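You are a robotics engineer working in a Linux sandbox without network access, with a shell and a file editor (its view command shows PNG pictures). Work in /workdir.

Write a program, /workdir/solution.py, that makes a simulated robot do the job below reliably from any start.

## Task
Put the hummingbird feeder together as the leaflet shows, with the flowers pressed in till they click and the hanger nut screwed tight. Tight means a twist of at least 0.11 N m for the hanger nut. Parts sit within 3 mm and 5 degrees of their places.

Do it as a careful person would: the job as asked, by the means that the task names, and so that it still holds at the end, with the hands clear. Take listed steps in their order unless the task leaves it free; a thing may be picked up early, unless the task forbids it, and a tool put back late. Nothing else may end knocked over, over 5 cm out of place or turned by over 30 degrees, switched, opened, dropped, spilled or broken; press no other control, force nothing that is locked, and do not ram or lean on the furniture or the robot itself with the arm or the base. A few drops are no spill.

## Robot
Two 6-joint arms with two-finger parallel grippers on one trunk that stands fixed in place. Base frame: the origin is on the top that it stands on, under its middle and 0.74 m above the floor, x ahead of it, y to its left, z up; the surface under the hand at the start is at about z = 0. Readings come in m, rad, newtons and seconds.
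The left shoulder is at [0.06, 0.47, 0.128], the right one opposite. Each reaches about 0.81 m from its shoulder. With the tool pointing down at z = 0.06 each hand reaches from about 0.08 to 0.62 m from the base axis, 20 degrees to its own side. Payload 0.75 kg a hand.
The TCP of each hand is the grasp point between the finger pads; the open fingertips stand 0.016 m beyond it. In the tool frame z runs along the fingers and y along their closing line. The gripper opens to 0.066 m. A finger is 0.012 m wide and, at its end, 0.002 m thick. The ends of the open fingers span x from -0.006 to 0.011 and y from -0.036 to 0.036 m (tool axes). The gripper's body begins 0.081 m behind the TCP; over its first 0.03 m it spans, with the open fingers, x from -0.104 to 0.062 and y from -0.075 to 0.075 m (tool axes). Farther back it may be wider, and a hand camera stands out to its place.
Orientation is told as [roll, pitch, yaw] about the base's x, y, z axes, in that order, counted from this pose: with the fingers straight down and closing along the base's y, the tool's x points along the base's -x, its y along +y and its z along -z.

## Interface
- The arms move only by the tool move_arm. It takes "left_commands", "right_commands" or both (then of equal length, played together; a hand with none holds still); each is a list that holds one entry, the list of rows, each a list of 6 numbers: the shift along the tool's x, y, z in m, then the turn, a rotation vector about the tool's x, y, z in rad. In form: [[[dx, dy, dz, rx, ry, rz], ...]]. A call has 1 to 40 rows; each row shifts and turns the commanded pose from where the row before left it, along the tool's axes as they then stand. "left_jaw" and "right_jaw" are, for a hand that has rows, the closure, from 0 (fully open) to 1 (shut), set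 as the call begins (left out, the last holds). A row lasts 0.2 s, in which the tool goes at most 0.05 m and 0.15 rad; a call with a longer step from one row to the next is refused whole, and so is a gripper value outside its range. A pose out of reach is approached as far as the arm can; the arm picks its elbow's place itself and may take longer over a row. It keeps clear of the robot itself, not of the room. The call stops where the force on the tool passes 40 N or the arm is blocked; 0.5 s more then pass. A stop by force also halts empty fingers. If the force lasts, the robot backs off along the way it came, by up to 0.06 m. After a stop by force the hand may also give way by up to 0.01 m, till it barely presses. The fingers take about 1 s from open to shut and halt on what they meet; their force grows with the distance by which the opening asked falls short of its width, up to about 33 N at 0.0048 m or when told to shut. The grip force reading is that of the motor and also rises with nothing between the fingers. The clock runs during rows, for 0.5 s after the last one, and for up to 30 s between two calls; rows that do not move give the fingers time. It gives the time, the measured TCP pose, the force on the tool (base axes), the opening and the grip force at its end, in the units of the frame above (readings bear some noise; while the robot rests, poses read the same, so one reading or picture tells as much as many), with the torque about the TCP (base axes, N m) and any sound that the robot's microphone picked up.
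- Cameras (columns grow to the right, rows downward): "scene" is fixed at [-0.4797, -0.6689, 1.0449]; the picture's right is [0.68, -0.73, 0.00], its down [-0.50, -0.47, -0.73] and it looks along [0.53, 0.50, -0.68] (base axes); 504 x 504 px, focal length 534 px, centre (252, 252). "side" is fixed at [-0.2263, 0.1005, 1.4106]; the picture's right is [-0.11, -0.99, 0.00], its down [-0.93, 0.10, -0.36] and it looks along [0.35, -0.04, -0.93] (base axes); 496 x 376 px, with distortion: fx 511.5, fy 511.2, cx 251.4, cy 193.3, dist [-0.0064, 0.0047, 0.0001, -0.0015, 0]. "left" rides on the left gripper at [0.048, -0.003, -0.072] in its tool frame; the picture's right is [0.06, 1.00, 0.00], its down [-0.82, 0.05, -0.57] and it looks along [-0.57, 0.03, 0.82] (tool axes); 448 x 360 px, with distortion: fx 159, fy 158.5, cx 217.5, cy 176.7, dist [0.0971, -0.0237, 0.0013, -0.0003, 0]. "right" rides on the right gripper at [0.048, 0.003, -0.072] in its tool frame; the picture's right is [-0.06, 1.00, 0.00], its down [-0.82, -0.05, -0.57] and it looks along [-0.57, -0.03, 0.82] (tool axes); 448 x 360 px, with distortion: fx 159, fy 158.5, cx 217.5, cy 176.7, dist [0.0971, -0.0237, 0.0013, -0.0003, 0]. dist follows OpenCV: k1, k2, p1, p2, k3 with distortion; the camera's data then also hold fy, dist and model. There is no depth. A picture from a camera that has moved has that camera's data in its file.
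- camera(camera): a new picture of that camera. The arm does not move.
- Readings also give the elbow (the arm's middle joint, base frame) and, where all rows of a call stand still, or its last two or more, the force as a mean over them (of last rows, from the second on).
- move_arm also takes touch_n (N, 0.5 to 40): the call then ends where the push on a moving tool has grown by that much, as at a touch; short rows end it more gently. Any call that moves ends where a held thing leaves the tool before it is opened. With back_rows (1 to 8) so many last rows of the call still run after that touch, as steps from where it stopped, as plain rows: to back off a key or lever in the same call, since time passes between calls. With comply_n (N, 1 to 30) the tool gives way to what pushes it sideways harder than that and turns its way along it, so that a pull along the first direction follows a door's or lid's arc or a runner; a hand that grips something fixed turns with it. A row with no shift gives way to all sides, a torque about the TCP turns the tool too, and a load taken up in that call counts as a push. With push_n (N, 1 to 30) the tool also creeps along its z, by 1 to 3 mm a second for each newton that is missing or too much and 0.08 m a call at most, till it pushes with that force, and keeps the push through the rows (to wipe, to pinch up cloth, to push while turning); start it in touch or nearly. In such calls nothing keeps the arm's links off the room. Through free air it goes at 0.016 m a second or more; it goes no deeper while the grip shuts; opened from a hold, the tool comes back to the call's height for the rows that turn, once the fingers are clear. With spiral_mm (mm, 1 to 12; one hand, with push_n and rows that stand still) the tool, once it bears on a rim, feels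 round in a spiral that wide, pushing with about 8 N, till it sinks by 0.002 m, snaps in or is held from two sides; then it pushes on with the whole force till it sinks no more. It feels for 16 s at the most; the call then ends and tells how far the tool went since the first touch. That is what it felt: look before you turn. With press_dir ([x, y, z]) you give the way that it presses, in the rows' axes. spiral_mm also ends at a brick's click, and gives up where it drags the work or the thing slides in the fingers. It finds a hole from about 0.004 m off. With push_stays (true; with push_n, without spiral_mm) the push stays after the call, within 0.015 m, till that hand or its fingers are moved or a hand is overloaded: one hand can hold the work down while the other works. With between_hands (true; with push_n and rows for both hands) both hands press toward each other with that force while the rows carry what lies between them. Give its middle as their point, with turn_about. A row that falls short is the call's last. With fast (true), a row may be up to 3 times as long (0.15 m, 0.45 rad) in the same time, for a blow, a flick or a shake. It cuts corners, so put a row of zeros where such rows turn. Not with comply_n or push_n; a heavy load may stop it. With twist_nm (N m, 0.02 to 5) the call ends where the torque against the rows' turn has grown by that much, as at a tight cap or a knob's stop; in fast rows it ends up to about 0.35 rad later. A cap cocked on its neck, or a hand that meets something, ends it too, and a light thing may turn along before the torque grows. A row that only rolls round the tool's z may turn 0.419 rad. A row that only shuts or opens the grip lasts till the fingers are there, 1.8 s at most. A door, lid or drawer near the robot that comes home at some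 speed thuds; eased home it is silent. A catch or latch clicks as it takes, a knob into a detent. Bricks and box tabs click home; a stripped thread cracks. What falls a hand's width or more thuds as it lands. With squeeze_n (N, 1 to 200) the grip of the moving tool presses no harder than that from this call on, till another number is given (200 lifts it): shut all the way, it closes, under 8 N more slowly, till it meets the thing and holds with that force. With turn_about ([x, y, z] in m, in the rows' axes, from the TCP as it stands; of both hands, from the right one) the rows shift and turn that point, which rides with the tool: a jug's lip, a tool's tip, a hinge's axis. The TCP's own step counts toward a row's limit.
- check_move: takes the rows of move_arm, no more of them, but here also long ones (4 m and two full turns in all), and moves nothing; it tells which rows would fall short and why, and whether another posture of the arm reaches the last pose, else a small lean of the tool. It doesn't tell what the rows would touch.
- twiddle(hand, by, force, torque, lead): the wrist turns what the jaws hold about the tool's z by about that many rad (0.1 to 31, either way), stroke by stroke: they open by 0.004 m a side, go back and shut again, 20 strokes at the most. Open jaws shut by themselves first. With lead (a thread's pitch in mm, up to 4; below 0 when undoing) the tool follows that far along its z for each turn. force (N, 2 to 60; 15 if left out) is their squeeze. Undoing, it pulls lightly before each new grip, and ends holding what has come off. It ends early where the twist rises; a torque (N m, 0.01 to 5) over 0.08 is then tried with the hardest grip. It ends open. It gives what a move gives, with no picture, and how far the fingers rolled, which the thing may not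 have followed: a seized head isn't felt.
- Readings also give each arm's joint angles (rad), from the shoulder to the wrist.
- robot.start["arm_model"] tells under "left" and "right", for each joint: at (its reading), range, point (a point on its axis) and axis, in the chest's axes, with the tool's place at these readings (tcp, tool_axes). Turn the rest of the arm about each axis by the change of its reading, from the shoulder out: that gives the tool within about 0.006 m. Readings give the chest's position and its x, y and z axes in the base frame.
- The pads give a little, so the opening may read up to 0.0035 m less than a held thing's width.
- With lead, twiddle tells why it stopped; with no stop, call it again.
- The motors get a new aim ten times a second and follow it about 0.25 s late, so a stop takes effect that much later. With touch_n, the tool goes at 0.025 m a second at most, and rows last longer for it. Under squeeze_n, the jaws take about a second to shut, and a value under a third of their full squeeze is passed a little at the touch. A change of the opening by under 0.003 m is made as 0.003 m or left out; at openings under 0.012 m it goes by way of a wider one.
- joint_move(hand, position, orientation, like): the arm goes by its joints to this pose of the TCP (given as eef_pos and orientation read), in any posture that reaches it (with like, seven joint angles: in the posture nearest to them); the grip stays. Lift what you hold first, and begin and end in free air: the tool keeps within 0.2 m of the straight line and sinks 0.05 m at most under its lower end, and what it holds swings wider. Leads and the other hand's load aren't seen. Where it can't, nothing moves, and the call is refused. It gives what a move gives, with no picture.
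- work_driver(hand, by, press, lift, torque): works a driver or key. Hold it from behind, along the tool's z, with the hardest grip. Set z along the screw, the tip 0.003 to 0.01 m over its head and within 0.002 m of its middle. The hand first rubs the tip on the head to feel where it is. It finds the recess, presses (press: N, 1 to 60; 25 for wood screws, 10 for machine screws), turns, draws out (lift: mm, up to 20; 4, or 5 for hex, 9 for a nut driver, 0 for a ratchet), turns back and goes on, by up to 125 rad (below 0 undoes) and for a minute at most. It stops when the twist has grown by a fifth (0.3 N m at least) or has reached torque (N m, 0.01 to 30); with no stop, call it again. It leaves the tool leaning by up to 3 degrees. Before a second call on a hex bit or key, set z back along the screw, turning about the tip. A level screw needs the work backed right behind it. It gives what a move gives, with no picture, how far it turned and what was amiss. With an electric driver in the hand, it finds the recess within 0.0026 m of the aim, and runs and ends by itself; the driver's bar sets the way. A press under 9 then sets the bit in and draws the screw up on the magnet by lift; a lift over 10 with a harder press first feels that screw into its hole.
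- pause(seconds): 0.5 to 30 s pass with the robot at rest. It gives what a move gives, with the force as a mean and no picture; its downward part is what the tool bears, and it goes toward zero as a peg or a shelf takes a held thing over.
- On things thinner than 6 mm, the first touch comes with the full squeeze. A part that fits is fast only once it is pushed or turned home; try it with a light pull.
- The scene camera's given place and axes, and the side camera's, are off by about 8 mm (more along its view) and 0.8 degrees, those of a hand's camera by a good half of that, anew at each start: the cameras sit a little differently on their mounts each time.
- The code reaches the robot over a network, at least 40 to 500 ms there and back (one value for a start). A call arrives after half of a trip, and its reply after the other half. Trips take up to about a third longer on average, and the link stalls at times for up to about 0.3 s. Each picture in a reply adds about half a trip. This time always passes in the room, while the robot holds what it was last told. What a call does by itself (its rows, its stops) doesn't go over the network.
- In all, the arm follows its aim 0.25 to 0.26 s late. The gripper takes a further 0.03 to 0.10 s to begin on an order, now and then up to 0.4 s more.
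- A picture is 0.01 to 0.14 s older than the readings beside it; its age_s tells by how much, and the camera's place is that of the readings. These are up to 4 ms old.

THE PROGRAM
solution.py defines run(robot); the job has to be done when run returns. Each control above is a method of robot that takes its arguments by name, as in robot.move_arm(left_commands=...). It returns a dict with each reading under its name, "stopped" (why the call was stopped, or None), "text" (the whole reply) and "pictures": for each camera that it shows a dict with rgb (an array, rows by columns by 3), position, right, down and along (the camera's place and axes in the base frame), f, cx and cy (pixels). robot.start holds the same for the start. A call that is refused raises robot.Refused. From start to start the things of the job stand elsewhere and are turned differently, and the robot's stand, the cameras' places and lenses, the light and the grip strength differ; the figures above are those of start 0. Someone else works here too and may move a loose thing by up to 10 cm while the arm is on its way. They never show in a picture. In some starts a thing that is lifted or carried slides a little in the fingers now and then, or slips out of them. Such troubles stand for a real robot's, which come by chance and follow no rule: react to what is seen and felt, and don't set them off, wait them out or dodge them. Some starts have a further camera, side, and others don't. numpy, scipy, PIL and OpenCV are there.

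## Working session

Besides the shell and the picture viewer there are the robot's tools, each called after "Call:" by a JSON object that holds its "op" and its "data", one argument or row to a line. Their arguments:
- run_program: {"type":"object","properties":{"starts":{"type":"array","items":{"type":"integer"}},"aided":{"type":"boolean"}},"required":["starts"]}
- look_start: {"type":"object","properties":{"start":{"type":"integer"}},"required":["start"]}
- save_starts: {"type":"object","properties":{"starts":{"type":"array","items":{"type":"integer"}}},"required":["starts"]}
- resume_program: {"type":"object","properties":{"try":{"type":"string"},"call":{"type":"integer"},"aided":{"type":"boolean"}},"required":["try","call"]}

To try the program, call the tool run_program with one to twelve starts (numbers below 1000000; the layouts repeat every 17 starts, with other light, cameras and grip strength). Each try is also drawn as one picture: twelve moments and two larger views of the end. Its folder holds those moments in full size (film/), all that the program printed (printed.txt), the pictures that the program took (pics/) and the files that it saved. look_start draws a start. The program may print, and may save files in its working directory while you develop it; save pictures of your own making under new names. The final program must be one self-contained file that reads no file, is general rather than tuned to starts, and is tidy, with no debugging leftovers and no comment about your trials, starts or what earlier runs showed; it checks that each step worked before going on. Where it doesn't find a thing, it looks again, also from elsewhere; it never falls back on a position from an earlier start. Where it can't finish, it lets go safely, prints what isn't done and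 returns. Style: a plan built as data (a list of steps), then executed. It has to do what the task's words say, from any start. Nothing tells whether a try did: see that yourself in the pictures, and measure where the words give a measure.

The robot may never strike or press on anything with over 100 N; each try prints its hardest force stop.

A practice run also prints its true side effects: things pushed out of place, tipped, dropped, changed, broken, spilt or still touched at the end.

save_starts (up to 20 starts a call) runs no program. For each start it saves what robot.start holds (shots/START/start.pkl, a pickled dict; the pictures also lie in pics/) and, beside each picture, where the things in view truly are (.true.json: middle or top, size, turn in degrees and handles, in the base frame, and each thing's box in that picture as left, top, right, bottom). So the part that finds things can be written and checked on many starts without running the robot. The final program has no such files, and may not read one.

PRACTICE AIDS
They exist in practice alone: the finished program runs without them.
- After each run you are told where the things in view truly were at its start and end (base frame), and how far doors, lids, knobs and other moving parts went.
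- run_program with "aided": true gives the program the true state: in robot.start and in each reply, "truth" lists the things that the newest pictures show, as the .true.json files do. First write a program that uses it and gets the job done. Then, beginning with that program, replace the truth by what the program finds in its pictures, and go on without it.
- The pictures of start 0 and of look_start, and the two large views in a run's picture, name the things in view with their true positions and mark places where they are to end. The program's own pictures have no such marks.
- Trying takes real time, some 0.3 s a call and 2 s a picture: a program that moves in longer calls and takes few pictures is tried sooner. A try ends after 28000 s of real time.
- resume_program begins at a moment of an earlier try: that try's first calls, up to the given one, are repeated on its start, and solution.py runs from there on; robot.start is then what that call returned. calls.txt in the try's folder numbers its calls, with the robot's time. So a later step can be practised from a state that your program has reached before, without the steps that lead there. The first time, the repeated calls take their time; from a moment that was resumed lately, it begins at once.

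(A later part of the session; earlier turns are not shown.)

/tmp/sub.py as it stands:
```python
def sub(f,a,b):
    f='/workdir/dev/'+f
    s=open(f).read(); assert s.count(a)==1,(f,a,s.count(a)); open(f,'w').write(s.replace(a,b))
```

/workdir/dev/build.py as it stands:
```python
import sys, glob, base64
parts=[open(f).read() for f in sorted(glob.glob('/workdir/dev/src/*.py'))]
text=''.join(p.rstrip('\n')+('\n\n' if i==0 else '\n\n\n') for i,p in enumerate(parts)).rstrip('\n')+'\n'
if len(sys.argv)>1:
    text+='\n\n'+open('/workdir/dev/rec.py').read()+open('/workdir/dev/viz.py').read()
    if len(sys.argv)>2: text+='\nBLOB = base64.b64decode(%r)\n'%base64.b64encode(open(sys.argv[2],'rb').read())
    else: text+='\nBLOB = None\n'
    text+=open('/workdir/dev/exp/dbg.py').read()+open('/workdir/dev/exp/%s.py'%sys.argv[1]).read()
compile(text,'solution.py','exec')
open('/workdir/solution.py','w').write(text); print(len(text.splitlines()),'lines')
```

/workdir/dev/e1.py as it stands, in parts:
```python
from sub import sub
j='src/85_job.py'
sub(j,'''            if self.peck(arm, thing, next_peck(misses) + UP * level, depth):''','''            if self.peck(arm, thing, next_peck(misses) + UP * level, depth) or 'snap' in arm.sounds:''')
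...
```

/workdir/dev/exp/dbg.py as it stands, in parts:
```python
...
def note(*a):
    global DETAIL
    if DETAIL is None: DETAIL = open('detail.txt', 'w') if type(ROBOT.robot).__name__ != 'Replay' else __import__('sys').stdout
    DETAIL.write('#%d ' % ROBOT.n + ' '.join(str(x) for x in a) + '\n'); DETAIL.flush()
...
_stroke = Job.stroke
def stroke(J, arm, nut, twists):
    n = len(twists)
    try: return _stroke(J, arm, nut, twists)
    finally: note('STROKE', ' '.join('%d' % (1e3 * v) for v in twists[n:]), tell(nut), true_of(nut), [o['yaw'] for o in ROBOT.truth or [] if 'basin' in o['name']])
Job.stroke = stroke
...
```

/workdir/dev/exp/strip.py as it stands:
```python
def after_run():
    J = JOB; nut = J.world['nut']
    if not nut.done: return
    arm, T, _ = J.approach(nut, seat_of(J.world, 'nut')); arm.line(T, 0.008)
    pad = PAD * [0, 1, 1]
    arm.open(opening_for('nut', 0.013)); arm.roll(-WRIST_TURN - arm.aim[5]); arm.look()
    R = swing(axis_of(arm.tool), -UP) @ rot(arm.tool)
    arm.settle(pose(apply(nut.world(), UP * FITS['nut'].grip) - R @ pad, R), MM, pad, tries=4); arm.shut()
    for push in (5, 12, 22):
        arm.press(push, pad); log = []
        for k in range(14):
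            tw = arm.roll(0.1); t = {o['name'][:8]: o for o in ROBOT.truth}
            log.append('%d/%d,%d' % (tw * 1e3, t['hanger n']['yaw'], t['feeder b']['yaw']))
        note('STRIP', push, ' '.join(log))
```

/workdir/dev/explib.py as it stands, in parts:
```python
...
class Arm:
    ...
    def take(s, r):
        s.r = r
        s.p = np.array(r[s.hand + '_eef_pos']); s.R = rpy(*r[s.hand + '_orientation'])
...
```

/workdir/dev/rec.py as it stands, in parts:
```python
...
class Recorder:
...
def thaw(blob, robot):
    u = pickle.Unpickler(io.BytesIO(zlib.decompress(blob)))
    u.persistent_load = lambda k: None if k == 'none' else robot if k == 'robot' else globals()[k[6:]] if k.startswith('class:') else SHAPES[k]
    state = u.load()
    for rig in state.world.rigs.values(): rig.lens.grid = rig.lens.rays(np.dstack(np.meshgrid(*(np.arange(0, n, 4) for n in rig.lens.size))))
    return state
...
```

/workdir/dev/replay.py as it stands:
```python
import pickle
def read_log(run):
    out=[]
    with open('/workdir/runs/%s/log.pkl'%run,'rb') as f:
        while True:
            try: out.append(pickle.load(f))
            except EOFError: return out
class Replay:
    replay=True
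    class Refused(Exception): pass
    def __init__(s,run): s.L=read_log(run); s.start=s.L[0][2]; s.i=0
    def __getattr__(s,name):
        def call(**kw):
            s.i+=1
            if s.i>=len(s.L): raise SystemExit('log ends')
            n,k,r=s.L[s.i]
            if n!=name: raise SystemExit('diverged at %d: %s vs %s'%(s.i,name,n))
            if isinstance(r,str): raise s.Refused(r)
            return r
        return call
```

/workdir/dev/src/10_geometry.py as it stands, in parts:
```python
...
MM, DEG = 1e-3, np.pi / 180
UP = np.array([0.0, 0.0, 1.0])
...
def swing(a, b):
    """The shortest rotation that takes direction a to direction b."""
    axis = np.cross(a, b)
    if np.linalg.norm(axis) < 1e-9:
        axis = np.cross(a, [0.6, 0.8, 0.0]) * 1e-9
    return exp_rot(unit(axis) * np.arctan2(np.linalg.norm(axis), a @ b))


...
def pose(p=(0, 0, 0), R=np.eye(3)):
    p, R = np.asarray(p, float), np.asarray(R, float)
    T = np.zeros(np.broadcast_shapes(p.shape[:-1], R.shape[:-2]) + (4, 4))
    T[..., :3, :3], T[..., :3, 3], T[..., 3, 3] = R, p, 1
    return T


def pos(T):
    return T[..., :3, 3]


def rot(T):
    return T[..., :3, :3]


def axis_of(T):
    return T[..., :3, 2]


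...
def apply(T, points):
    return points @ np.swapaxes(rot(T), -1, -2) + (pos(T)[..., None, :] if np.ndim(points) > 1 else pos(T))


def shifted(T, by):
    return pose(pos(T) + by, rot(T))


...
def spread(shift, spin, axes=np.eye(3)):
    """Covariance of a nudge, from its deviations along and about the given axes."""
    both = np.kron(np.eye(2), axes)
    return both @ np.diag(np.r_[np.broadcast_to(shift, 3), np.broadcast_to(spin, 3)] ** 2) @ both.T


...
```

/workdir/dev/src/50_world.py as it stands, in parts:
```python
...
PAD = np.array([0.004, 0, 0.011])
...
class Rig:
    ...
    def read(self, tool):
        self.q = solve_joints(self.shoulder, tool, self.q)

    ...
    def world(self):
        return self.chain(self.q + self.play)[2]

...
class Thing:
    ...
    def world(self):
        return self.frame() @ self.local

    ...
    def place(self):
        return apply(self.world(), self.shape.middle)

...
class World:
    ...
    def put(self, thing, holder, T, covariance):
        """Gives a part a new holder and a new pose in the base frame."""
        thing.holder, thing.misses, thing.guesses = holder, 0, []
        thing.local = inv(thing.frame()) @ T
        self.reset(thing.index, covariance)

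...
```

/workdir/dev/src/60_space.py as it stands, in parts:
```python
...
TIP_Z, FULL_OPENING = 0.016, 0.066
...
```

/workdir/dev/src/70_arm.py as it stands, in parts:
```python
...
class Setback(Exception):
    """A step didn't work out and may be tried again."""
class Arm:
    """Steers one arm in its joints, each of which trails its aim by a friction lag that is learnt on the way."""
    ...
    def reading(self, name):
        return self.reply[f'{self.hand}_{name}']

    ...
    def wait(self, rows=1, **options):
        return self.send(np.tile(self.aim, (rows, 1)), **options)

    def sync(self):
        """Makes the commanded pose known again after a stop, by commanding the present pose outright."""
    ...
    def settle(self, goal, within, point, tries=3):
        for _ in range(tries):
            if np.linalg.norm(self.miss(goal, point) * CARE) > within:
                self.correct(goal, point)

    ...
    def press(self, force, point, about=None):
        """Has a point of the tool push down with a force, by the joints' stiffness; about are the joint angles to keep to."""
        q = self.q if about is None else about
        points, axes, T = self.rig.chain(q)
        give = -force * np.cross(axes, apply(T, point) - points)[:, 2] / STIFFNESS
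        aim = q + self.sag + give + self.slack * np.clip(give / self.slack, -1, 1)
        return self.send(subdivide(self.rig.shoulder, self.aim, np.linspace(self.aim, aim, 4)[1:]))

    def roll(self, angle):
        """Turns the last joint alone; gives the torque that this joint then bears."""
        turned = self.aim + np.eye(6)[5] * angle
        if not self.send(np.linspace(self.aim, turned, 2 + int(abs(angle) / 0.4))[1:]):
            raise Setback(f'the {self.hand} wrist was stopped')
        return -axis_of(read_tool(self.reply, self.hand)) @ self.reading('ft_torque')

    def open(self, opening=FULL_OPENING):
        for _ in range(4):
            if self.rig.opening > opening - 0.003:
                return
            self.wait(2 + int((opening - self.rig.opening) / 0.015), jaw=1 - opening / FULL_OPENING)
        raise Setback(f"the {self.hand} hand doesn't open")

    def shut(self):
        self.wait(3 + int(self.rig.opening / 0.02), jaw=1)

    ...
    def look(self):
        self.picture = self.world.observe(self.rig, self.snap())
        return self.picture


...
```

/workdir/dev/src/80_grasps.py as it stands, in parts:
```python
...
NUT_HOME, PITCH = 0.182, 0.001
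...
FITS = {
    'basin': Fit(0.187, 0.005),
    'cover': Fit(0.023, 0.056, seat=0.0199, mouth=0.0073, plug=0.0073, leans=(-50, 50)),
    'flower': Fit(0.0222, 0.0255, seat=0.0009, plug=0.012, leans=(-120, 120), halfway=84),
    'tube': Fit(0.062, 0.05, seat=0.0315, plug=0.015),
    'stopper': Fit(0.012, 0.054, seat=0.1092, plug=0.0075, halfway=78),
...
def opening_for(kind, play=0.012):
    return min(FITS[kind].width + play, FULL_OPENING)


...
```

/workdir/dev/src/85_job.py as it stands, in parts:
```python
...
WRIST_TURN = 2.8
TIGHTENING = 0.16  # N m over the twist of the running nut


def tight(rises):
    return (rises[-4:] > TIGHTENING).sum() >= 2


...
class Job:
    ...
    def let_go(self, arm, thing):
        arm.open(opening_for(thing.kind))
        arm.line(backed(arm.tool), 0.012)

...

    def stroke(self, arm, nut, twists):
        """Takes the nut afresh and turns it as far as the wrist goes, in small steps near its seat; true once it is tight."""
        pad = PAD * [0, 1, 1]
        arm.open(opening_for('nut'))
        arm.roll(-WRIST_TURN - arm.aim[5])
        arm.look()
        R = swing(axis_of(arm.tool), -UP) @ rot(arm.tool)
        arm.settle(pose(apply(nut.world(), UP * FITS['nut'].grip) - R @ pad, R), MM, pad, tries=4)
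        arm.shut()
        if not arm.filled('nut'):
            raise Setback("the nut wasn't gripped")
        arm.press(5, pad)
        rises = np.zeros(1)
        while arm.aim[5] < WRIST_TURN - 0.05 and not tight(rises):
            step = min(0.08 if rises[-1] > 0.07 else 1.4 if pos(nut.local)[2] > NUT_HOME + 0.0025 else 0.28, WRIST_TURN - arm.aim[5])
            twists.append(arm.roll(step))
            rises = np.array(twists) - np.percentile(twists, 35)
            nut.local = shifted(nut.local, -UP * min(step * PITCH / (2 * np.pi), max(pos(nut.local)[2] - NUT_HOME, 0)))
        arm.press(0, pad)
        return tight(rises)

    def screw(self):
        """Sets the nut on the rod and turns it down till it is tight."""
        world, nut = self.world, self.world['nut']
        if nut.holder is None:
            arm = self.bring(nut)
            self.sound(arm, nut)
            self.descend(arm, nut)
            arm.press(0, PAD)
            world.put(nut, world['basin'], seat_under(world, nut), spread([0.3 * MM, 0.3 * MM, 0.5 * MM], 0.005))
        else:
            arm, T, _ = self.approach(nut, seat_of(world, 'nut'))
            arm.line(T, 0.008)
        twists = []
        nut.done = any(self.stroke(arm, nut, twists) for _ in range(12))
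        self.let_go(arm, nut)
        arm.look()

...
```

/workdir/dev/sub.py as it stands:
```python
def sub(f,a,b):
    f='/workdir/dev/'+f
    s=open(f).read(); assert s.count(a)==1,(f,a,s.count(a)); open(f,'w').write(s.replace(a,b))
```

```bash
cd /workdir/dev; ls ../runs/032_start52 | grep -v "^v0" ; for s in 52 54 51 58; do grep -E "look|STROKE" ../runs/032_start$s/detail.txt | grep -B1 -A1 "STROKE" | sed -n '19,24p' | cut -c1-60; sed -n '1p' ../runs/032_start$s/calls.txt; done; sed -n '693,700p' ../runs/032_start52/calls.txt | cut -c1-200; grep -n "class Rig" -A62 src/50_world.py
```

```text
calls.txt
cp_00.bin
cp_01.bin
cp_02.bin
cp_03.bin
cp_04.bin
cp_05.bin
cp_06.bin
cp_07.bin
cp_08.bin
cp_09.bin
cp_10.bin
cp_11.bin
cp_12.bin
cp_13.bin
detail.txt
film
film.png
log.pkl
pics
printed.txt
solution.py
1 2.1 s move_arm
1 3.2 s move_arm
1 2.4 s move_arm
1 2.1 s move_arm
693 1067.5 s move_arm
694 1071.3 s move_arm
695 1072.2 s move_arm
696 1072.4 s camera
697 1073.7 s move_arm
698 1075.5 s move_arm
699 1076.8 s move_arm
700 1077.7 s move_arm
9:class Rig:
10-    """An arm as it truly stands: offsets and play of its joints, and how its camera and its base are seated."""
11-
12-    def __init__(self, hand, start, first):
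13-        self.hand, self.index = hand, np.arange(first, first + 24)
14-        self.shoulder = np.round(np.add(start['arm_model'][hand]['point'][1], start['chest position']), 3)
15-        self.offset, self.play, self.seat, self.base = np.zeros(6), np.zeros(6), pose(), pose(self.shoulder)
16-        self.lens = Lens(start['pictures'][hand])
17-        self.q, self.opening = read_joints(start, hand), start[hand + '_grip_width']
18-        self.mounts, self.shunned = [], []
19-        self.note_mount(read_tool(start, hand), told_pose(start['pictures'][hand]))
20-
21-    def note_mount(self, tool, camera):
22-        self.mounts.append(inv(tool) @ camera)
23-        mounts = np.array(self.mounts)
24-        self.mount = pose(np.median(pos(mounts), 0), Rotation.from_matrix(rot(mounts)).mean().as_matrix())
25-
26-    def shun(self):
27-        """Notes that a try in the present posture came to nothing."""
28-        self.shunned.append(self.q.copy())
29-
30-    def distaste(self, q):
31-        return sum(np.exp(-(((q - bad) * JOINT_LEVERS) ** 2).sum(-1) / 0.15 ** 2) for bad in self.shunned)
32-
33-    def effort(self, q):
34-        """What counts against a posture: that it is far off, and that it was tried in vain."""
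35-        return 0.5 * np.sqrt(np.linalg.norm((q - self.q) * JOINT_LEVERS, axis=-1)) + self.distaste(q)
36-
37-    def read(self, tool):
38-        self.q = solve_joints(self.shoulder, tool, self.q)
39-
40-    def chain(self, q):
41-        points, axes, T = linkage(np.zeros(3), q + self.offset)
42-        return apply(self.base, points), axes @ rot(self.base).T, self.base @ T
43-
44-    def joints_for(self, T, like=None):
45-        """The joint readings at which the tool truly has these poses."""
46-        return solve_joints(np.zeros(3), inv(self.base) @ T, None if like is None else like + self.offset) - self.offset
47-
48-    def world(self):
49-        return self.chain(self.q + self.play)[2]
50-
51-    def eye(self):
52-        return self.seat @ self.mount
53-
54-    def camera(self):
55-        return self.world() @ self.eye()
56-
57-    def range_to(self, place):
58-        return np.linalg.norm(place - pos(self.camera()))
59-
60-    def jacobian(self, camera=False):
61-        points, axes, T = self.chain(self.q + self.play)
62-        J, joints = np.zeros((6, STATES)), twists(axes, points)
63-        J[:, self.index] = np.c_[joints, joints, nudges(T, pos(T @ self.seat)) * camera, nudges(pose(), pos(self.base))]
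64-        return J
65-
66-    def correct(self, x):
67-        self.offset, self.play = self.offset + x[:6], self.play + x[6:12]
68-        self.seat, self.base = nudged(self.seat, x[12:18]), nudged(self.base, x[18:])
69-
70-
71-class Thing:
```

```bash
cd /workdir/dev; python3 - <<'EOF'
import base64
blobs={s:base64.b64encode(open('/workdir/runs/032_start%d/cp_10.bin'%s,'rb').read()) for s in (51,52,54,58)}
open('exp/seat_blobs.txt','w').write('BLOBS = %r\n'%blobs)
print({s:len(b) for s,b in blobs.items()})
EOF
cat > exp/seat_body.txt <<'EOF'
def truth_of(name): return next(o for o in ROBOT.truth if name in o['name'])
def setup(robot):
    global ROBOT
    ROBOT = robot = Recorder(robot)
    jobs = [thaw(base64.b64decode(b), robot) for b in BLOBS.values()]
    J = min(jobs, key=lambda J: np.linalg.norm(J.world['basin'].place()[:2] - truth_of('basin')['centre'][:2]))
    W = J.world; nut = W['nut']
    for a in J.arms.values(): a.take(robot.start)
    arm = min(J.arms.values(), key=lambda a: np.linalg.norm(pos(a.tool)[:2] - W['basin'].place()[:2]))
    arm.sync()
    W.put(nut, W['basin'], shifted(W['basin'].world(), UP * 0.1825), spread([0.3 * MM, 0.3 * MM, 0.5 * MM], 0.005))
    return robot, J, W, arm, nut
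pad = PAD * [0, 1, 1]
def regrip(arm, nut, q5):
    arm.open(opening_for('nut')); arm.roll(q5 - arm.aim[5]); arm.look(); arm.look()
    R = swing(axis_of(arm.tool), -UP) @ rot(arm.tool)
    arm.settle(pose(apply(nut.world(), UP * FITS['nut'].grip) - R @ pad, R), MM, pad, tries=4)
class Angle:
    def __init__(s): s.prev = s.rel(); s.tot = 0
    def rel(s): return truth_of('nut')['yaw'] - truth_of('basin')['yaw']
    def __call__(s):
        r = s.rel(); s.tot -= (r - s.prev + 180) % 360 - 180; s.prev = r; return int(s.tot)
EOF
cat > exp/seat1.txt <<'EOF'
def run(robot):
    robot, J, W, arm, nut = setup(robot)
    regrip(arm, nut, -2.8); arm.shut(); A = Angle()
    print('nut', truth_of('nut'), 'moat', truth_of('moat'))
    for F in (5, 5, 0, 12, 20, 5, 0):
        arm.press(F, pad); out = []; hi = 0
        f = arm.reading('force')[2]
        while arm.aim[5] < WRIST_TURN - 0.1 and hi < 2:
            v = arm.roll(0.07); hi = hi + 1 if v > 0.33 else 0; out.append('%d:%d' % (A(), 1e3 * v))
        print('PRESS', F, f, 'basin', truth_of('basin')['yaw'], 'moat', truth_of('moat')['yaw'], ' '.join(out))
        print('   hold', [int(1e3 * arm.roll(0)) for _ in range(4)], 'back', ' '.join('%d:%d' % (1e3 * arm.roll(-0.03), A()) for _ in range(10)))
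        arm.roll(max(-0.5, -2.8 - arm.aim[5])); A()
    arm.press(0, pad); regrip(arm, nut, 0); print('before twiddle', A(), truth_of('basin')['yaw'])
    for k in range(3):
        r = robot.twiddle(hand=arm.hand, by=2.5, force=30, torque=0.2, lead=1.0)
        print([l for l in r['text'].splitlines() if not l.startswith(('left_', 'right_', 'chest'))], A(), truth_of('basin')['yaw'], truth_of('moat')['yaw'])
EOF
cat exp/seat_blobs.txt exp/seat_body.txt exp/seat1.txt > exp/seat.py; python3 build.py seat
```

```text
{51: 144676, 52: 144048, 54: 144772, 58: 145016}
2505 lines
```

Call:
{"op": "resume_program", "data": {
  "try": "032_start52",
  "call": 695,
  "aided": true
}}

```text
start 52: the program ran to its end; ended at 1375 s after 269 calls; force stops 0; side effects: feeder hanger is still touched; picture: runs/033_start52/film.png
truly, at the start (base frame, m): feeder basin middle [0.355, -0.141, 0.097], turned -90.0 degrees; feeder cover middle [0.373, 0.092, 0.014], turned -126.0 degrees; nectar tube middle [0.183, 0.058, 0.043], turned -111.0 degrees; tube stopper middle [0.205, 0.238, 0.009], turned -110.0 degrees; rain shade middle [0.524, -0.349, 0.021], turned -91.0 degrees; ant moat middle [0.361, -0.496, 0.011], turned 85.0 degrees; feeding flower middle [0.172, -0.094, 0.013], turned 96.0 degrees; feeding flower middle [0.42, -0.521, 0.013], turned 0.0 degrees; feeding flower middle [0.465, -0.476, 0.013], turned 167.0 degrees; feeding flower middle [0.478, -0.231, 0.013], turned 109.0 degrees; feeding flower middle [0.345, -0.298, 0.013], turned -17.0 degrees; hanger nut middle [0.076, -0.239, 0.014], turned -168.0 degrees; flower rack middle [0.248, -0.341, 0.011], turned -89.0 degrees; leaflet middle [0.657, 0.032, 0.133], turned -91.0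 degrees
truly, at the end (base frame, m): feeder basin middle [0.369, -0.144, 0.1], turned -40.0 degrees; feeder cover middle [0.367, -0.14, 0.035], turned -113.0 degrees; nectar tube middle [0.367, -0.142, 0.076], turned -75.0 degrees; tube stopper middle [0.368, -0.144, 0.12], turned 19.0 degrees; rain shade middle [0.369, -0.144, 0.142], turned -17.0 degrees; ant moat middle [0.369, -0.145, 0.173], turned -172.0 degrees; feeding flower middle [0.411, -0.158, 0.034], turned 120.0 degrees; feeding flower middle [0.363, -0.187, 0.033], turned -155.0 degrees; feeding flower middle [0.398, -0.103, 0.036], turned -21.0 degrees; feeding flower middle [0.32, -0.15, 0.035], turned 133.0 degrees; feeding flower middle [0.342, -0.099, 0.037], turned 81.0 degrees; hanger nut middle [0.37, -0.147, 0.203], turned -163.0 degrees; flower rack middle [0.248, -0.341, 0.011], turned -89.0 degrees; leaflet middle [0.657, 0.032, 0.133], turned -91.0 degrees
nut {'name': 'hanger nut', 'centre': [0.353, -0.143, 0.201], 'size': [0.028, 0.028, 0.037], 'yaw': 100.0, 'tilt': 0, 'foot_top_z': [0.182, 0.22]} moat {'name': 'ant moat', 'centre': [0.353, -0.143, 0.171], 'size': [0.044, 0.044, 0.022], 'yaw': 136.0, 'tilt': 0, 'foot_top_z': [0.16, 0.182]}
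PRESS 5 1.2 basin -94.0 moat 134.0 2:233 5:298 9:262 13:356 16:385
   hold [294, 192, 173, 164] back -312:16 -275:16 -352:16 -361:16 -380:16 -308:15 -104:13 -145:12 -310:10 -283:9
PRESS 5 5.7 basin -91.0 moat 137.0 9:338 9:357
   hold [265, 185, 145, 116] back -281:9 -343:9 -251:7 -348:7 -283:5 -324:5 -310:4 -245:5 -327:4 -365:4
PRESS 0 0.4 basin -44.0 moat -176.0 5:68 4:68 4:88 4:97 4:79 4:80 4:40 4:85 4:66 4:26 4:85 4:86 4:59 4:67 4:66 4:77 4:55 4:61 4:45 4:47 4:45 4:76 4:46 4:31 4:78 4:78 4:69 4:36 4:85 4:60 4:48 4:83 4:106 4:66 4:75 4:47 4:28 4:79 4:68 4:67 4:35 4:51 4:77 4:37 4:34 4:60 4:75 4:36 4:67 4:87 4:85 4:69 4:78 4:77 4:19 4:59 4:74 4:37 4:77 4:64 4:79 5:19 4:35 4:33 5:96 4:50 5:85 5:67 4:71 4:46 4:51 4:51 4:95 5:77 5:85 4:57 4:89 4:110 4:27
   hold [98, 48, 48, 48] back -68:4 -69:4 -58:4 -70:4 -111:4 -69:4 -39:4 -83:4 -88:4 -103:4
PRESS 12 9.4 basin 1.0 moat -131.0 8:98 12:83 16:113 20:113 24:97 29:64 32:105 36:62 40:110 44:81 48:112 51:95
   hold [106, 113, 75, 74] back -116:51 -146:49 -105:48 -148:46 -81:44 -129:43 -96:42 -135:40 -95:38 -106:36
PRESS 20 18.5 basin 2.0 moat -131.0 11:92 15:152 19:110 23:103 28:55 31:100 35:111 39:105 43:111 47:108 51:90
   hold [91, 121, 81, 122] back -98:50 -80:48 -102:47 -99:46 -89:44 -135:42 -114:40 -120:38 -117:37 -103:35
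PRESS 5 0.5 basin -18.0 moat -150.0 7:318 7:363 7:214 7:272 7:336 7:347
   hold [219, 215, 121, 155] back -163:7 -181:5 -199:4 -313:4 -270:3 -209:1 -77:-1 -206:-2 -213:-4 -234:-5
PRESS 0 -0.2 basin -85.0 moat 143.0 -35:57 -35:85 -35:61 -35:77 -35:55 -35:30 -35:59 -35:40 -35:60 -35:57 -35:103 -35:77 -35:34 -35:70 -35:71 -35:37 -35:87
   hold [18, 87, 68, 68] back -47:-35 -98:-34 -69:-35 -23:-35 -82:-34 -70:-35 -70:-35 -30:-35 -88:-34 -89:-35
before twiddle -34 -40.0
['time: 1370.4', 'fingers rolled: 0.14', 'strokes: 1', 'stopped: the grip shut on nothing'] -46 -40.0 -172.0
['time: 1372.6', 'fingers rolled: 0.0', 'strokes: 0', 'stopped: the jaws are shut, and hold nothing'] -46 -40.0 -172.0
['time: 1374.8', 'fingers rolled: 0.0', 'strokes: 0', 'stopped: the jaws are shut, and hold nothing'] -46 -40.0 -172.0
```

```bash
cd /workdir/dev; ls ../runs/033_start52; cat ../runs/033_start52/detail.txt | head -20; python3 - <<'EOF'
from sn import *
L=read_log('033_start52')
for n,(name,kw,r) in enumerate(L[:22]):
    if name!='camera': print(n,name,r['right_eef_pos'],r['right_orientation'],r['right_force'],r['right_grip_width'],r['right_joint angles'])
L=read_log('032_start52')
for n in range(693,701):
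    name,kw,r=L[n]
    if name!='camera': print(n,name,r['right_eef_pos'],r['right_orientation'],r['right_force'],r['right_grip_width'],r['right_joint angles'])
EOF
```

```text
calls.txt
detail.txt
film
film.png
log.pkl
pics
printed.txt
solution.py
v0004_right.jpg
v0006_right.jpg
v0260_right.jpg
v0262_right.jpg
#4 look right w39.8 sh0.83 nu0.81 MISS  
#6 look right w39.8 sh0.87 nu0.86 MISS  
#12   press 5 True [ 362.6 -134.4  193.6] F [-1.1, -1.7, 1.2]
#33   press 5 True [ 363.4 -134.4  193.4] F [-0.2, 0.0, 5.7]
#51   press 0 True [ 364.  -132.9  194. ] F [-3.4, -3.1, 0.4]
#146   press 12 True [ 363.2 -130.3  192.9] F [-0.4, 0.9, 9.4]
#174   press 20 True [ 363.6 -130.1  192.8] F [-3.8, -5.2, 18.5]
#201   press 5 True [ 364.2 -129.5  192.6] F [-4.5, -3.7, 0.5]
#223   press 0 True [ 364.3 -128.7  192.9] F [-4.5, -5.4, -0.2]
#256   press 0 True [ 366.  -126.2  195.3] F [-1.5, -2.0, 0.2]
#260 look right w40.2 sh0.80 MISS  
#262 look right w40.2 sh0.84 nu0.53 MISS  
#267   t=1370.4 twiddle the grip shut on nothing ['fingers rolled: 0.14', 'strokes: 1', 'stopped: the grip shut on nothing']
#268   t=1372.6 twiddle the jaws are shut, and hold nothing ['fingers rolled: 0.0', 'strokes: 0', 'stopped: the jaws are shut, and hold nothing']
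#269   t=1374.8 twiddle the jaws are shut, and hold nothing ['fingers rolled: 0.0', 'strokes: 0', 'stopped: the jaws are shut, and hold nothing']
0 start [0.3576, -0.1498, 0.2013] [0.051, -0.036, -2.648] [2.5, 2.7, 1.6] 0.0398 [0.838, 0.307, 0.0, 1.248, -0.035, 1.637, -2.8]
1 joint_move [0.3576, -0.1496, 0.1975] [0.054, -0.046, -2.648] [0.1, 0.1, 2.3] 0.0398 [0.838, 0.314, 0.0, 1.251, -0.035, 1.635, -2.8]
2 move_arm [0.3575, -0.1496, 0.1972] [0.054, -0.046, -2.648] [-0.5, -0.3, 1.5] 0.0398 [0.838, 0.314, 0.0, 1.251, -0.035, 1.635, -2.8]
3 move_arm [0.3575, -0.1497, 0.1971] [0.054, -0.046, -2.648] [-0.6, -0.5, 1.9] 0.0398 [0.838, 0.314, 0.0, 1.251, -0.035, 1.635, -2.8]
5 move_arm [0.3577, -0.1497, 0.1967] [0.054, -0.047, -2.648] [0.3, 0.5, 1.5] 0.0398 [0.838, 0.314, 0.0, 1.251, -0.035, 1.637, -2.8]
7 move_arm [0.3577, -0.1496, 0.1966] [0.047, -0.05, -2.648] [-1.2, -1.8, -1.8] 0.0398 [0.834, 0.316, 0.0, 1.251, -0.028, 1.637, -2.803]
8 move_arm [0.3586, -0.1485, 0.1979] [0.044, -0.042, -2.648] [-1.0, -1.6, -2.8] 0.0398 [0.834, 0.314, 0.0, 1.248, -0.028, 1.632, -2.805]
9 move_arm [0.3598, -0.1483, 0.1997] [0.046, -0.031, -2.648] [1.2, 1.1, -3.0] 0.0398 [0.836, 0.311, 0.0, 1.248, -0.033, 1.627, -2.803]
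10 move_arm [0.359, -0.1488, 0.2016] [0.045, -0.03, -2.647] [1.7, 0.5, -1.7] 0.0398 [0.836, 0.307, 0.0, 1.248, -0.033, 1.63, -2.801]
11 move_arm [0.358, -0.1499, 0.2028] [0.047, -0.035, -2.648] [-0.3, -1.9, -0.2] 0.0262 [0.836, 0.307, 0.0, 1.244, -0.033, 1.641, -2.801]
12 move_arm [0.3586, -0.1487, 0.2026] [0.047, -0.031, -2.648] [-1.1, -1.7, 1.2] 0.0262 [0.838, 0.307, 0.0, 1.244, -0.033, 1.635, -2.801]
13 move_arm [0.3589, -0.1491, 0.2025] [0.05, -0.03, -2.705] [-2.8, -4.2, 1.8] 0.0262 [0.836, 0.307, 0.0, 1.243, -0.035, 1.637, -2.745]
14 move_arm [0.3589, -0.1491, 0.2025] [0.052, -0.026, -2.772] [0.3, -1.1, 4.2] 0.0262 [0.836, 0.307, 0.0, 1.243, -0.035, 1.637, -2.679]
15 move_arm [0.3589, -0.1491, 0.2025] [0.054, -0.024, -2.843] [-1.3, -2.0, 3.7] 0.0262 [0.836, 0.309, 0.0, 1.241, -0.035, 1.641, -2.608]
16 move_arm [0.3589, -0.1489, 0.2025] [0.056, -0.021, -2.906] [-1.2, -2.0, 3.1] 0.0262 [0.836, 0.309, 0.0, 1.241, -0.035, 1.641, -2.545]
17 move_arm [0.3589, -0.1488, 0.2025] [0.056, -0.017, -2.974] [-3.4, -3.6, 0.6] 0.0262 [0.836, 0.309, 0.0, 1.239, -0.033, 1.641, -2.475]
18 move_arm [0.3589, -0.1488, 0.2025] [0.057, -0.018, -2.978] [-2.7, -3.1, 1.0] 0.0262 [0.836, 0.311, 0.0, 1.239, -0.033, 1.641, -2.471]
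19 move_arm [0.3589, -0.1488, 0.2025] [0.057, -0.018, -2.979] [-2.9, -3.8, 1.8] 0.0262 [0.836, 0.311, 0.0, 1.239, -0.033, 1.641, -2.47]
20 move_arm [0.3589, -0.1487, 0.2025] [0.057, -0.017, -2.981] [-2.6, -3.5, 1.5] 0.0262 [0.836, 0.311, 0.0, 1.239, -0.033, 1.641, -2.468]
21 move_arm [0.3589, -0.1487, 0.2025] [0.057, -0.017, -2.983] [-1.8, -2.3, 1.1] 0.0262 [0.836, 0.311, 0.0, 1.239, -0.033, 1.641, -2.468]
693 move_arm [0.3579, -0.1495, 0.2012] [0.016, -0.06, -1.951] [2.2, 3.8, 1.9] 0.0398 [0.838, 0.307, 0.0, 1.248, -0.035, 1.635, 2.787]
694 move_arm [0.3573, -0.1499, 0.2017] [0.051, -0.038, -2.649] [1.7, 3.1, 0.9] 0.0398 [0.838, 0.307, 0.0, 1.248, -0.035, 1.639, -2.8]
695 move_arm [0.3575, -0.1497, 0.2016] [0.051, -0.037, -2.648] [2.3, 1.8, 1.6] 0.0398 [0.838, 0.307, 0.0, 1.248, -0.035, 1.637, -2.8]
697 move_arm [0.3584, -0.149, 0.2012] [0.042, -0.033, -2.648] [3.1, 3.5, 1.6] 0.0398 [0.834, 0.307, 0.0, 1.248, -0.028, 1.632, -2.803]
698 move_arm [0.3585, -0.1493, 0.2012] [0.042, -0.035, -2.648] [0.9, 1.6, 0.7] 0.0262 [0.834, 0.307, 0.0, 1.248, -0.028, 1.632, -2.805]
699 move_arm [0.3584, -0.1494, 0.2011] [0.042, -0.035, -2.648] [3.2, 3.9, 9.5] 0.0262 [0.834, 0.305, 0.0, 1.25, -0.028, 1.632, -2.805]
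700 move_arm [0.3583, -0.1497, 0.2012] [0.051, -0.023, -2.911] [-0.2, -1.2, 4.7] 0.0262 [0.834, 0.305, 0.0, 1.25, -0.03, 1.632, -2.541]
```

View /workdir/runs/033_start52/film.png

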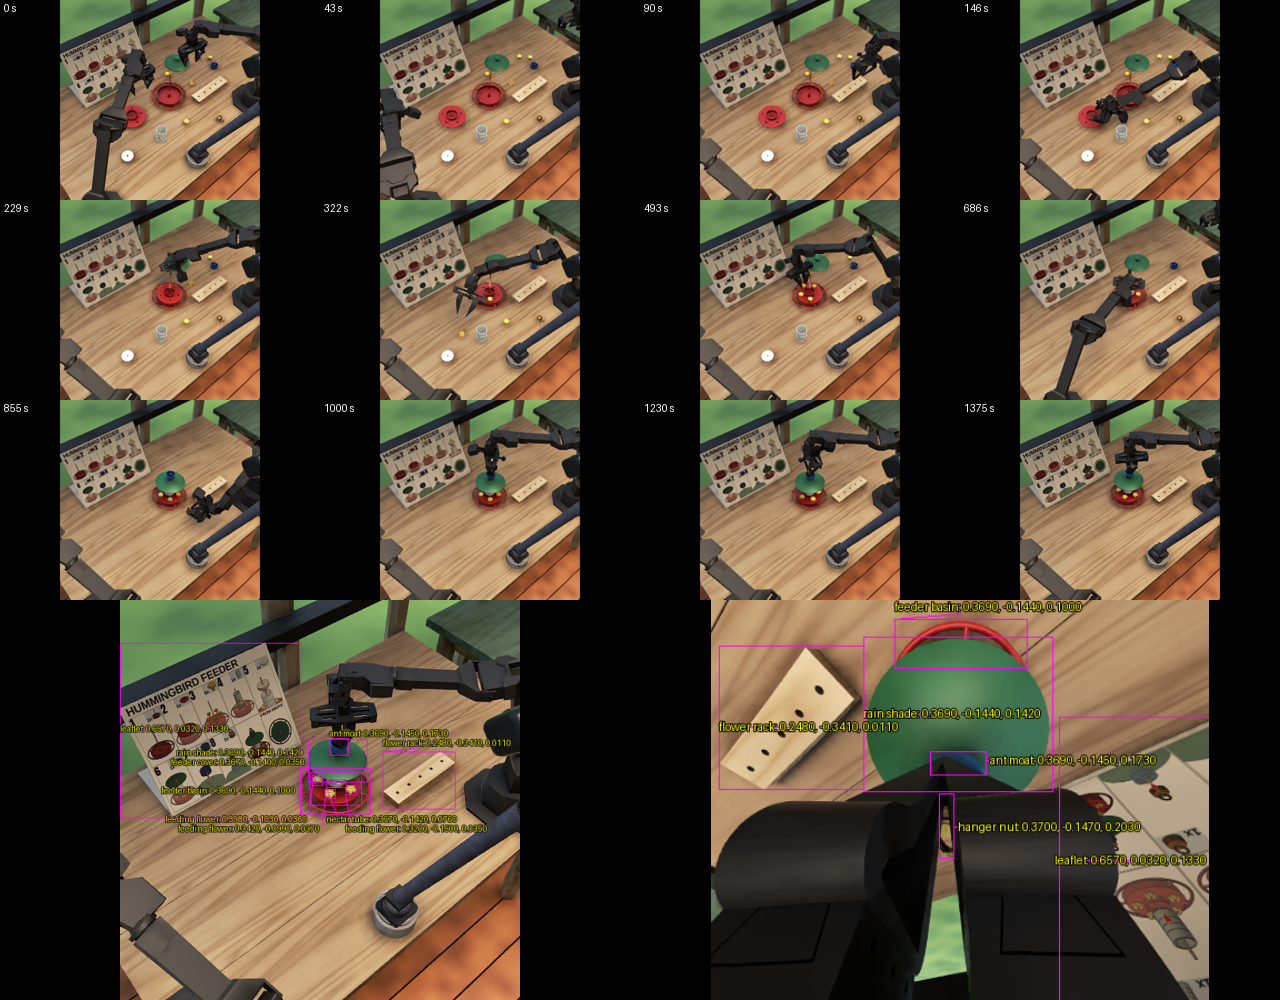

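```bash
cd /workdir/dev; cat > exp/seat2.txt <<'EOF'
def run(robot):
    robot, J, W, arm, nut = setup(robot)
    regrip(arm, nut, -2.8); arm.shut(); A = Angle()
    def fz(): return arm.reading('force')[2]
    for F in (8, 12, 16, 22, 28, 34):
        if arm.aim[5] > 1.0:
            arm.press(0, pad); regrip(arm, nut, -2.8); arm.shut(); print('regrip', A())
        arm.press(F, pad); out = []; hi = 0
        while arm.aim[5] < WRIST_TURN - 0.1 and hi < 2:
            v = arm.roll(0.07); hi = hi + 1 if v > 0.33 else 0; out.append('%d:%d(%.0f)' % (A(), 1e3 * v, fz()))
        print('PRESS', F, 'z %.1f' % (1e3 * pos(arm.tool)[2]), 'basin', truth_of('basin')['yaw'], 'moat', truth_of('moat')['yaw'], truth_of('nut')['foot_top_z'], ' '.join(out), arm.sounds)
        print('   back', ' '.join('%d:%d(%.0f)' % (1e3 * arm.roll(-0.03), A(), fz()) for _ in range(8)))
    arm.press(0, pad); regrip(arm, nut, 2.0); arm.shut(); print('regrip', A(), arm.sounds)
    for F in (8, 16, 24, 32):
        arm.press(F, pad)
        print('BACK', F, ' '.join('%d:%d(%.0f)' % (1e3 * arm.roll(-0.04), A(), fz()) for _ in range(8)), 'basin', truth_of('basin')['yaw'])
    arm.press(0, pad); J.let_go(arm, nut)
EOF
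cat exp/seat_blobs.txt exp/seat_body.txt exp/seat2.txt > exp/seat.py; python3 build.py seat
```

```text
2506 lines
```

Call:
{"op": "resume_program", "data": {
  "try": "032_start52",
  "call": 695,
  "aided": true
}}

```text
start 52: the program crashed; ended at 1214 s after 143 calls; force stops 0; side effects: feeder hanger is still touched; feeder moat is still touched; picture: runs/034_start52/film.png
truly, at the start (base frame, m): feeder basin middle [0.355, -0.141, 0.097], turned -90.0 degrees; feeder cover middle [0.373, 0.092, 0.014], turned -126.0 degrees; nectar tube middle [0.183, 0.058, 0.043], turned -111.0 degrees; tube stopper middle [0.205, 0.238, 0.009], turned -110.0 degrees; rain shade middle [0.524, -0.349, 0.021], turned -91.0 degrees; ant moat middle [0.361, -0.496, 0.011], turned 85.0 degrees; feeding flower middle [0.172, -0.094, 0.013], turned 96.0 degrees; feeding flower middle [0.42, -0.521, 0.013], turned 0.0 degrees; feeding flower middle [0.465, -0.476, 0.013], turned 167.0 degrees; feeding flower middle [0.478, -0.231, 0.013], turned 109.0 degrees; feeding flower middle [0.345, -0.298, 0.013], turned -17.0 degrees; hanger nut middle [0.076, -0.239, 0.014], turned -168.0 degrees; flower rack middle [0.248, -0.341, 0.011], turned -89.0 degrees; leaflet middle [0.657, 0.032, 0.133], turned -91.0 degrees
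truly, at the end (base frame, m): feeder basin middle [0.355, -0.139, 0.098], turned -96.0 degrees; feeder cover middle [0.355, -0.137, 0.033], turned -169.0 degrees; nectar tube middle [0.354, -0.137, 0.074], turned -132.0 degrees; rain shade middle [0.355, -0.137, 0.139], turned -74.0 degrees; ant moat middle [0.354, -0.137, 0.171], turned 136.0 degrees; feeding flower middle [0.313, -0.16, 0.033], turned 149.0 degrees; feeding flower middle [0.32, -0.104, 0.033], turned 76.0 degrees; feeding flower middle [0.375, -0.094, 0.033], turned 25.0 degrees; hanger nut middle [0.355, -0.137, 0.2], turned -108.0 degrees; flower rack middle [0.248, -0.341, 0.011], turned -89.0 degrees; leaflet middle [0.657, 0.032, 0.133], turned -91.0 degrees
0 [0.182, 0.219] 4:128(8) 8:116(6) 12:56(6) 16:104(6) 20:98(6) 24:82(7) 27:83(5) 31:143(7) 35:134(6) 39:131(7) 43:144(6) 47:152(7) 51:172(6) 55:195(6) 59:176(6) 63:253(6) 67:140(8) 71:304(8) 75:183(9) 79:303(6) 78:430(7) 79:536(6) 
   back -63:79(11) -281:79(10) -227:78(8) -288:78(7) -381:78(6) -422:77(5) -449:78(6) -472:77(5)
PRESS 12 z 200.8 basin -95.0 moat 132.0 [0.181, 0.219] 80:113(10) 84:131(12) 88:115(12) 93:133(12) 96:153(11) 100:92(11) 104:231(10) 108:146(11) 112:111(10) 115:233(12) 119:203(11) 119:372(10) 124:300(12) 127:295(12) 132:241(13) 135:222(13) 139:391(11) 139:544(10) 
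   back -99:140(10) -202:139(11) -294:139(10) -268:139(11) -342:139(10) -420:139(10) -483:138(10) -498:138(10)
PRESS 16 z 197.8 basin -95.0 moat 132.0 [0.181, 0.219] 140:155(16) 143:215(14) 144:308(14) 148:239(15) 152:252(15) 156:170(14) 160:259(15) 164:234(16) 168:257(16) 172:227(14) 173:448(15) 177:441(15) 
   back -88:177(16) -202:177(14) -123:177(14) -354:176(12) -355:176(12) -475:176(12) -605:175(12) -537:175(12)
PRESS 22 z 192.8 basin -95.0 moat 132.0 [0.181, 0.219] 175:98(18) 179:228(22) 182:161(19) 185:232(19) 189:146(19) 193:130(20) 196:204(19) 201:223(18) 204:211(20) 207:327(18) 208:468(18) 212:405(16) 
   back -63:212(16) -78:212(17) -144:212(17) -308:212(18) -215:211(17) -133:209(17) -186:208(15) -152:206(16)
PRESS 28 z 185.0 basin -97.0 moat 131.0 [0.181, 0.219] 208:86(22) 212:103(24) 213:233(22) 213:877(22) 213:970(21) 
   back -28:213(21) -338:212(21) -373:211(23) -333:209(24) -365:208(24) -289:207(24) -324:206(19) -443:205(20)
PRESS 34 z 184.8 basin -97.0 moat 124.0 [0.181, 0.218] 208:219(30) 213:269(31) 213:989(30) 213:953(32) 
   back 206:213(35) -205:212(35) -295:210(29) -192:209(34) -315:207(32) -343:206(31) -303:204(31) -277:203(29)
Traceback (most recent call last):
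  File "solution.py", line 2502, in run
    arm.press(0, pad); regrip(arm, nut, 2.0); arm.shut(); print('regrip', A(), arm.sounds)
                       ~~~~~~^^^^^^^^^^^^^^^
  File "solution.py", line 2482, in regrip
    arm.open(opening_for('nut')); arm.roll(q5 - arm.aim[5]); arm.look(); arm.look()
    ~~~~~~~~^^^^^^^^^^^^^^^^^^^^
  File "solution.py", line 1403, in open
    raise Setback(f"the {self.hand} hand doesn't open")
<run_path>.Setback: the right hand doesn't open
```

```bash
cd /workdir/dev; cp -r src src_032; python3 - <<'EOF'
from sub import sub
sub('src/85_job.py','''    def stroke(self, arm, nut, twists):
        """Takes the nut afresh and turns it as far as the wrist goes, in small steps near its seat; true once it is tight."""
''','''    def stroke(self, arm, nut, push, twists):
        """Takes the nut afresh and turns it under a push, as far as the wrist goes or the grip holds; true once it is tight."""
''')
sub('src/85_job.py','''        arm.press(5, pad)
        rises = np.zeros(1)
        while arm.aim[5] < WRIST_TURN - 0.05 and not tight(rises):
            step = min(0.08 if rises[-1] > 0.07 else 1.4 if pos(nut.local)[2] > NUT_HOME + 0.0025 else 0.28, WRIST_TURN - arm.aim[5])
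            twists.append(arm.roll(step))
            rises = np.array(twists) - np.percentile(twists, 35)
''','''        arm.press(push, pad)
        rises, lowest = np.zeros(1), pos(arm.tool)[2] - 0.005
        while arm.aim[5] < WRIST_TURN - 0.05 and pos(arm.tool)[2] > lowest and not tight(rises):
            stride = 1.4 if pos(nut.local)[2] > NUT_HOME + 0.0025 else 0.28
            step = min(0.08 if rises[-1] > 0.07 or push > PUSHES[0] else stride, WRIST_TURN - arm.aim[5])
            twists.append(arm.roll(step))
            rises = np.r_[rises, twists[-1] - np.percentile(twists, 35)]
''')
sub('src/85_job.py','''        """Sets the nut on the rod and turns it down till it is tight."""
''','''        """Sets the nut on the rod and runs it down, turns it home with the stack pressed together, and tries its twist."""
''')
sub('src/85_job.py','''        nut.done = any(self.stroke(arm, nut, twists) for _ in range(12))
''','''        nut.done = all(any(self.stroke(arm, nut, push, twists) for _ in range(12)) for push in PUSHES)
''')
sub('src/85_job.py','''TIGHTENING = 0.16  # N m over the twist of the running nut
''','''TIGHTENING = 0.16  # N m over the twist of the running nut
PUSHES = (5, 24, 10)  # N on the nut while it is run down, turned home and tried
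''')
sub('src/70_arm.py','''        for _ in range(4):
            if self.rig.opening > opening - 0.003:
                return
            self.wait(2 + int((opening - self.rig.opening) / 0.015), jaw=1 - opening / FULL_OPENING)
        raise Setback(f"the {self.hand} hand doesn't open")
''','''        for _ in range(4):
            if self.rig.opening < opening - 0.003:
                self.wait(2 + int((opening - self.rig.opening) / 0.015), jaw=1 - opening / FULL_OPENING)
''')
sub('exp/dbg.py','''def stroke(J, arm, nut, twists):
    n = len(twists)
    try: return _stroke(J, arm, nut, twists)
    finally: note('STROKE', ''','''def stroke(J, arm, nut, push, twists):
    n = len(twists)
    try: return _stroke(J, arm, nut, push, twists)
    finally: note('STROKE', 'push', push, 'z %.1f:' % (1e3 * pos(arm.tool)[2]), ''')
EOF
cat > exp/seat3.txt <<'EOF'
def run(robot):
    robot, J, W, arm, nut = setup(robot)
    regrip(arm, nut, -2.8); A = Angle()
    twists = [0.06, 0.07, 0.08] * 20
    _roll = Arm.roll; out = []
    def roll(a, angle):
        v = _roll(a, angle); out.append('%d:%d(%.0f,%.1f)' % (A(), 1e3 * v, a.reading('force')[2], 1e3 * pos(a.tool)[2])); return v
    Arm.roll = roll
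    for push in PUSHES:
        for _ in range(4):
            r = J.stroke(arm, nut, push, twists); print('PUSH', push, r, 'basin', truth_of('basin')['yaw'], ' '.join(out), arm.sounds); out.clear()
            if r: break
    J.let_go(arm, nut)
EOF
cat exp/seat_blobs.txt exp/seat_body.txt exp/seat3.txt > exp/seat.py; python3 build.py seat
```

```text
2502 lines
```

Call:
{"op": "resume_program", "data": {
  "try": "032_start52",
  "call": 695,
  "aided": true
}}

```text
start 52: the program ran to its end; ended at 1193 s after 119 calls; force stops 0; side effects: none; picture: runs/035_start52/film.png
truly, at the start (base frame, m): feeder basin middle [0.355, -0.141, 0.097], turned -90.0 degrees; feeder cover middle [0.373, 0.092, 0.014], turned -126.0 degrees; nectar tube middle [0.183, 0.058, 0.043], turned -111.0 degrees; tube stopper middle [0.205, 0.238, 0.009], turned -110.0 degrees; rain shade middle [0.524, -0.349, 0.021], turned -91.0 degrees; ant moat middle [0.361, -0.496, 0.011], turned 85.0 degrees; feeding flower middle [0.172, -0.094, 0.013], turned 96.0 degrees; feeding flower middle [0.42, -0.521, 0.013], turned 0.0 degrees; feeding flower middle [0.465, -0.476, 0.013], turned 167.0 degrees; feeding flower middle [0.478, -0.231, 0.013], turned 109.0 degrees; feeding flower middle [0.345, -0.298, 0.013], turned -17.0 degrees; hanger nut middle [0.076, -0.239, 0.014], turned -168.0 degrees; flower rack middle [0.248, -0.341, 0.011], turned -89.0 degrees; leaflet middle [0.657, 0.032, 0.133], turned -91.0 degrees
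truly, at the end (base frame, m): feeder basin middle [0.342, -0.136, 0.097], turned -157.0 degrees; feeder cover middle [0.344, -0.135, 0.032], turned 130.0 degrees; nectar tube middle [0.343, -0.135, 0.073], turned 167.0 degrees; rain shade middle [0.343, -0.136, 0.139], turned -135.0 degrees; ant moat middle [0.343, -0.135, 0.171], turned 70.0 degrees; feeding flower middle [0.307, -0.166, 0.033], turned 3.0 degrees; feeding flower middle [0.303, -0.109, 0.033], turned 88.0 degrees; feeding flower middle [0.355, -0.089, 0.033], turned 15.0 degrees; hanger nut middle [0.343, -0.136, 0.2], turned -179.0 degrees; flower rack middle [0.248, -0.341, 0.011], turned -89.0 degrees; leaflet middle [0.657, 0.032, 0.133], turned -91.0 degrees
PUSH 5 True basin -110.0 0:-54(-3,204.7) 0:319(-0,203.5) 1:324(-0,203.6) 
PUSH 24 True basin -112.0 0:-80(-0,208.3) 4:73(22,206.9) 9:108(21,206.8) 13:120(21,206.8) 18:106(20,206.7) 22:129(20,206.5) 27:80(20,206.5) 32:122(21,206.5) 36:97(20,204.4) 41:116(21,204.4) 45:121(19,204.2) 49:119(18,204.1) 54:148(17,204.2) 59:126(18,204.1) 63:148(21,204.1) 68:155(20,204.1) 72:190(22,204.1) 77:100(21,204.2) 81:142(21,204.2) 86:130(18,204.1) 91:107(17,204.1) 95:135(18,204.2) 100:144(18,204.3) 103:124(17,204.4) 108:123(20,204.4) 112:139(20,204.4) 117:157(21,204.4) 121:125(20,204.2) 126:146(18,204.2) 130:112(21,204.2) 134:133(21,204.2) 139:135(18,204.2) 143:108(24,204.1) 148:140(18,204.0) 152:115(22,203.9) 157:133(17,204.0) 161:128(20,203.9) 166:148(18,203.7) 170:85(22,203.6) 175:128(18,203.9) 179:155(20,203.9) 184:141(18,203.8) 188:154(18,203.8) 193:190(19,203.6) 197:149(20,203.6) 202:137(20,203.8) 206:220(17,203.8) 211:281(18,204.0) 213:261(16,204.0) 
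PUSH 10 False basin -157.0 213:-100(-1,206.5) 213:38(9,200.5) 214:113(10,200.4) 213:54(9,199.9) 213:97(8,199.7) 214:83(9,198.9) 213:93(7,198.5) 213:148(8,197.6) 213:101(8,197.0) 213:120(10,197.2) 213:137(8,197.1) 213:118(7,197.0) 213:151(6,196.6) 213:183(5,195.7) 
PUSH 10 True basin -157.0 213:-97(0,197.1) 213:191(11,203.3) 213:301(8,202.7) 213:473(8,202.4)
```

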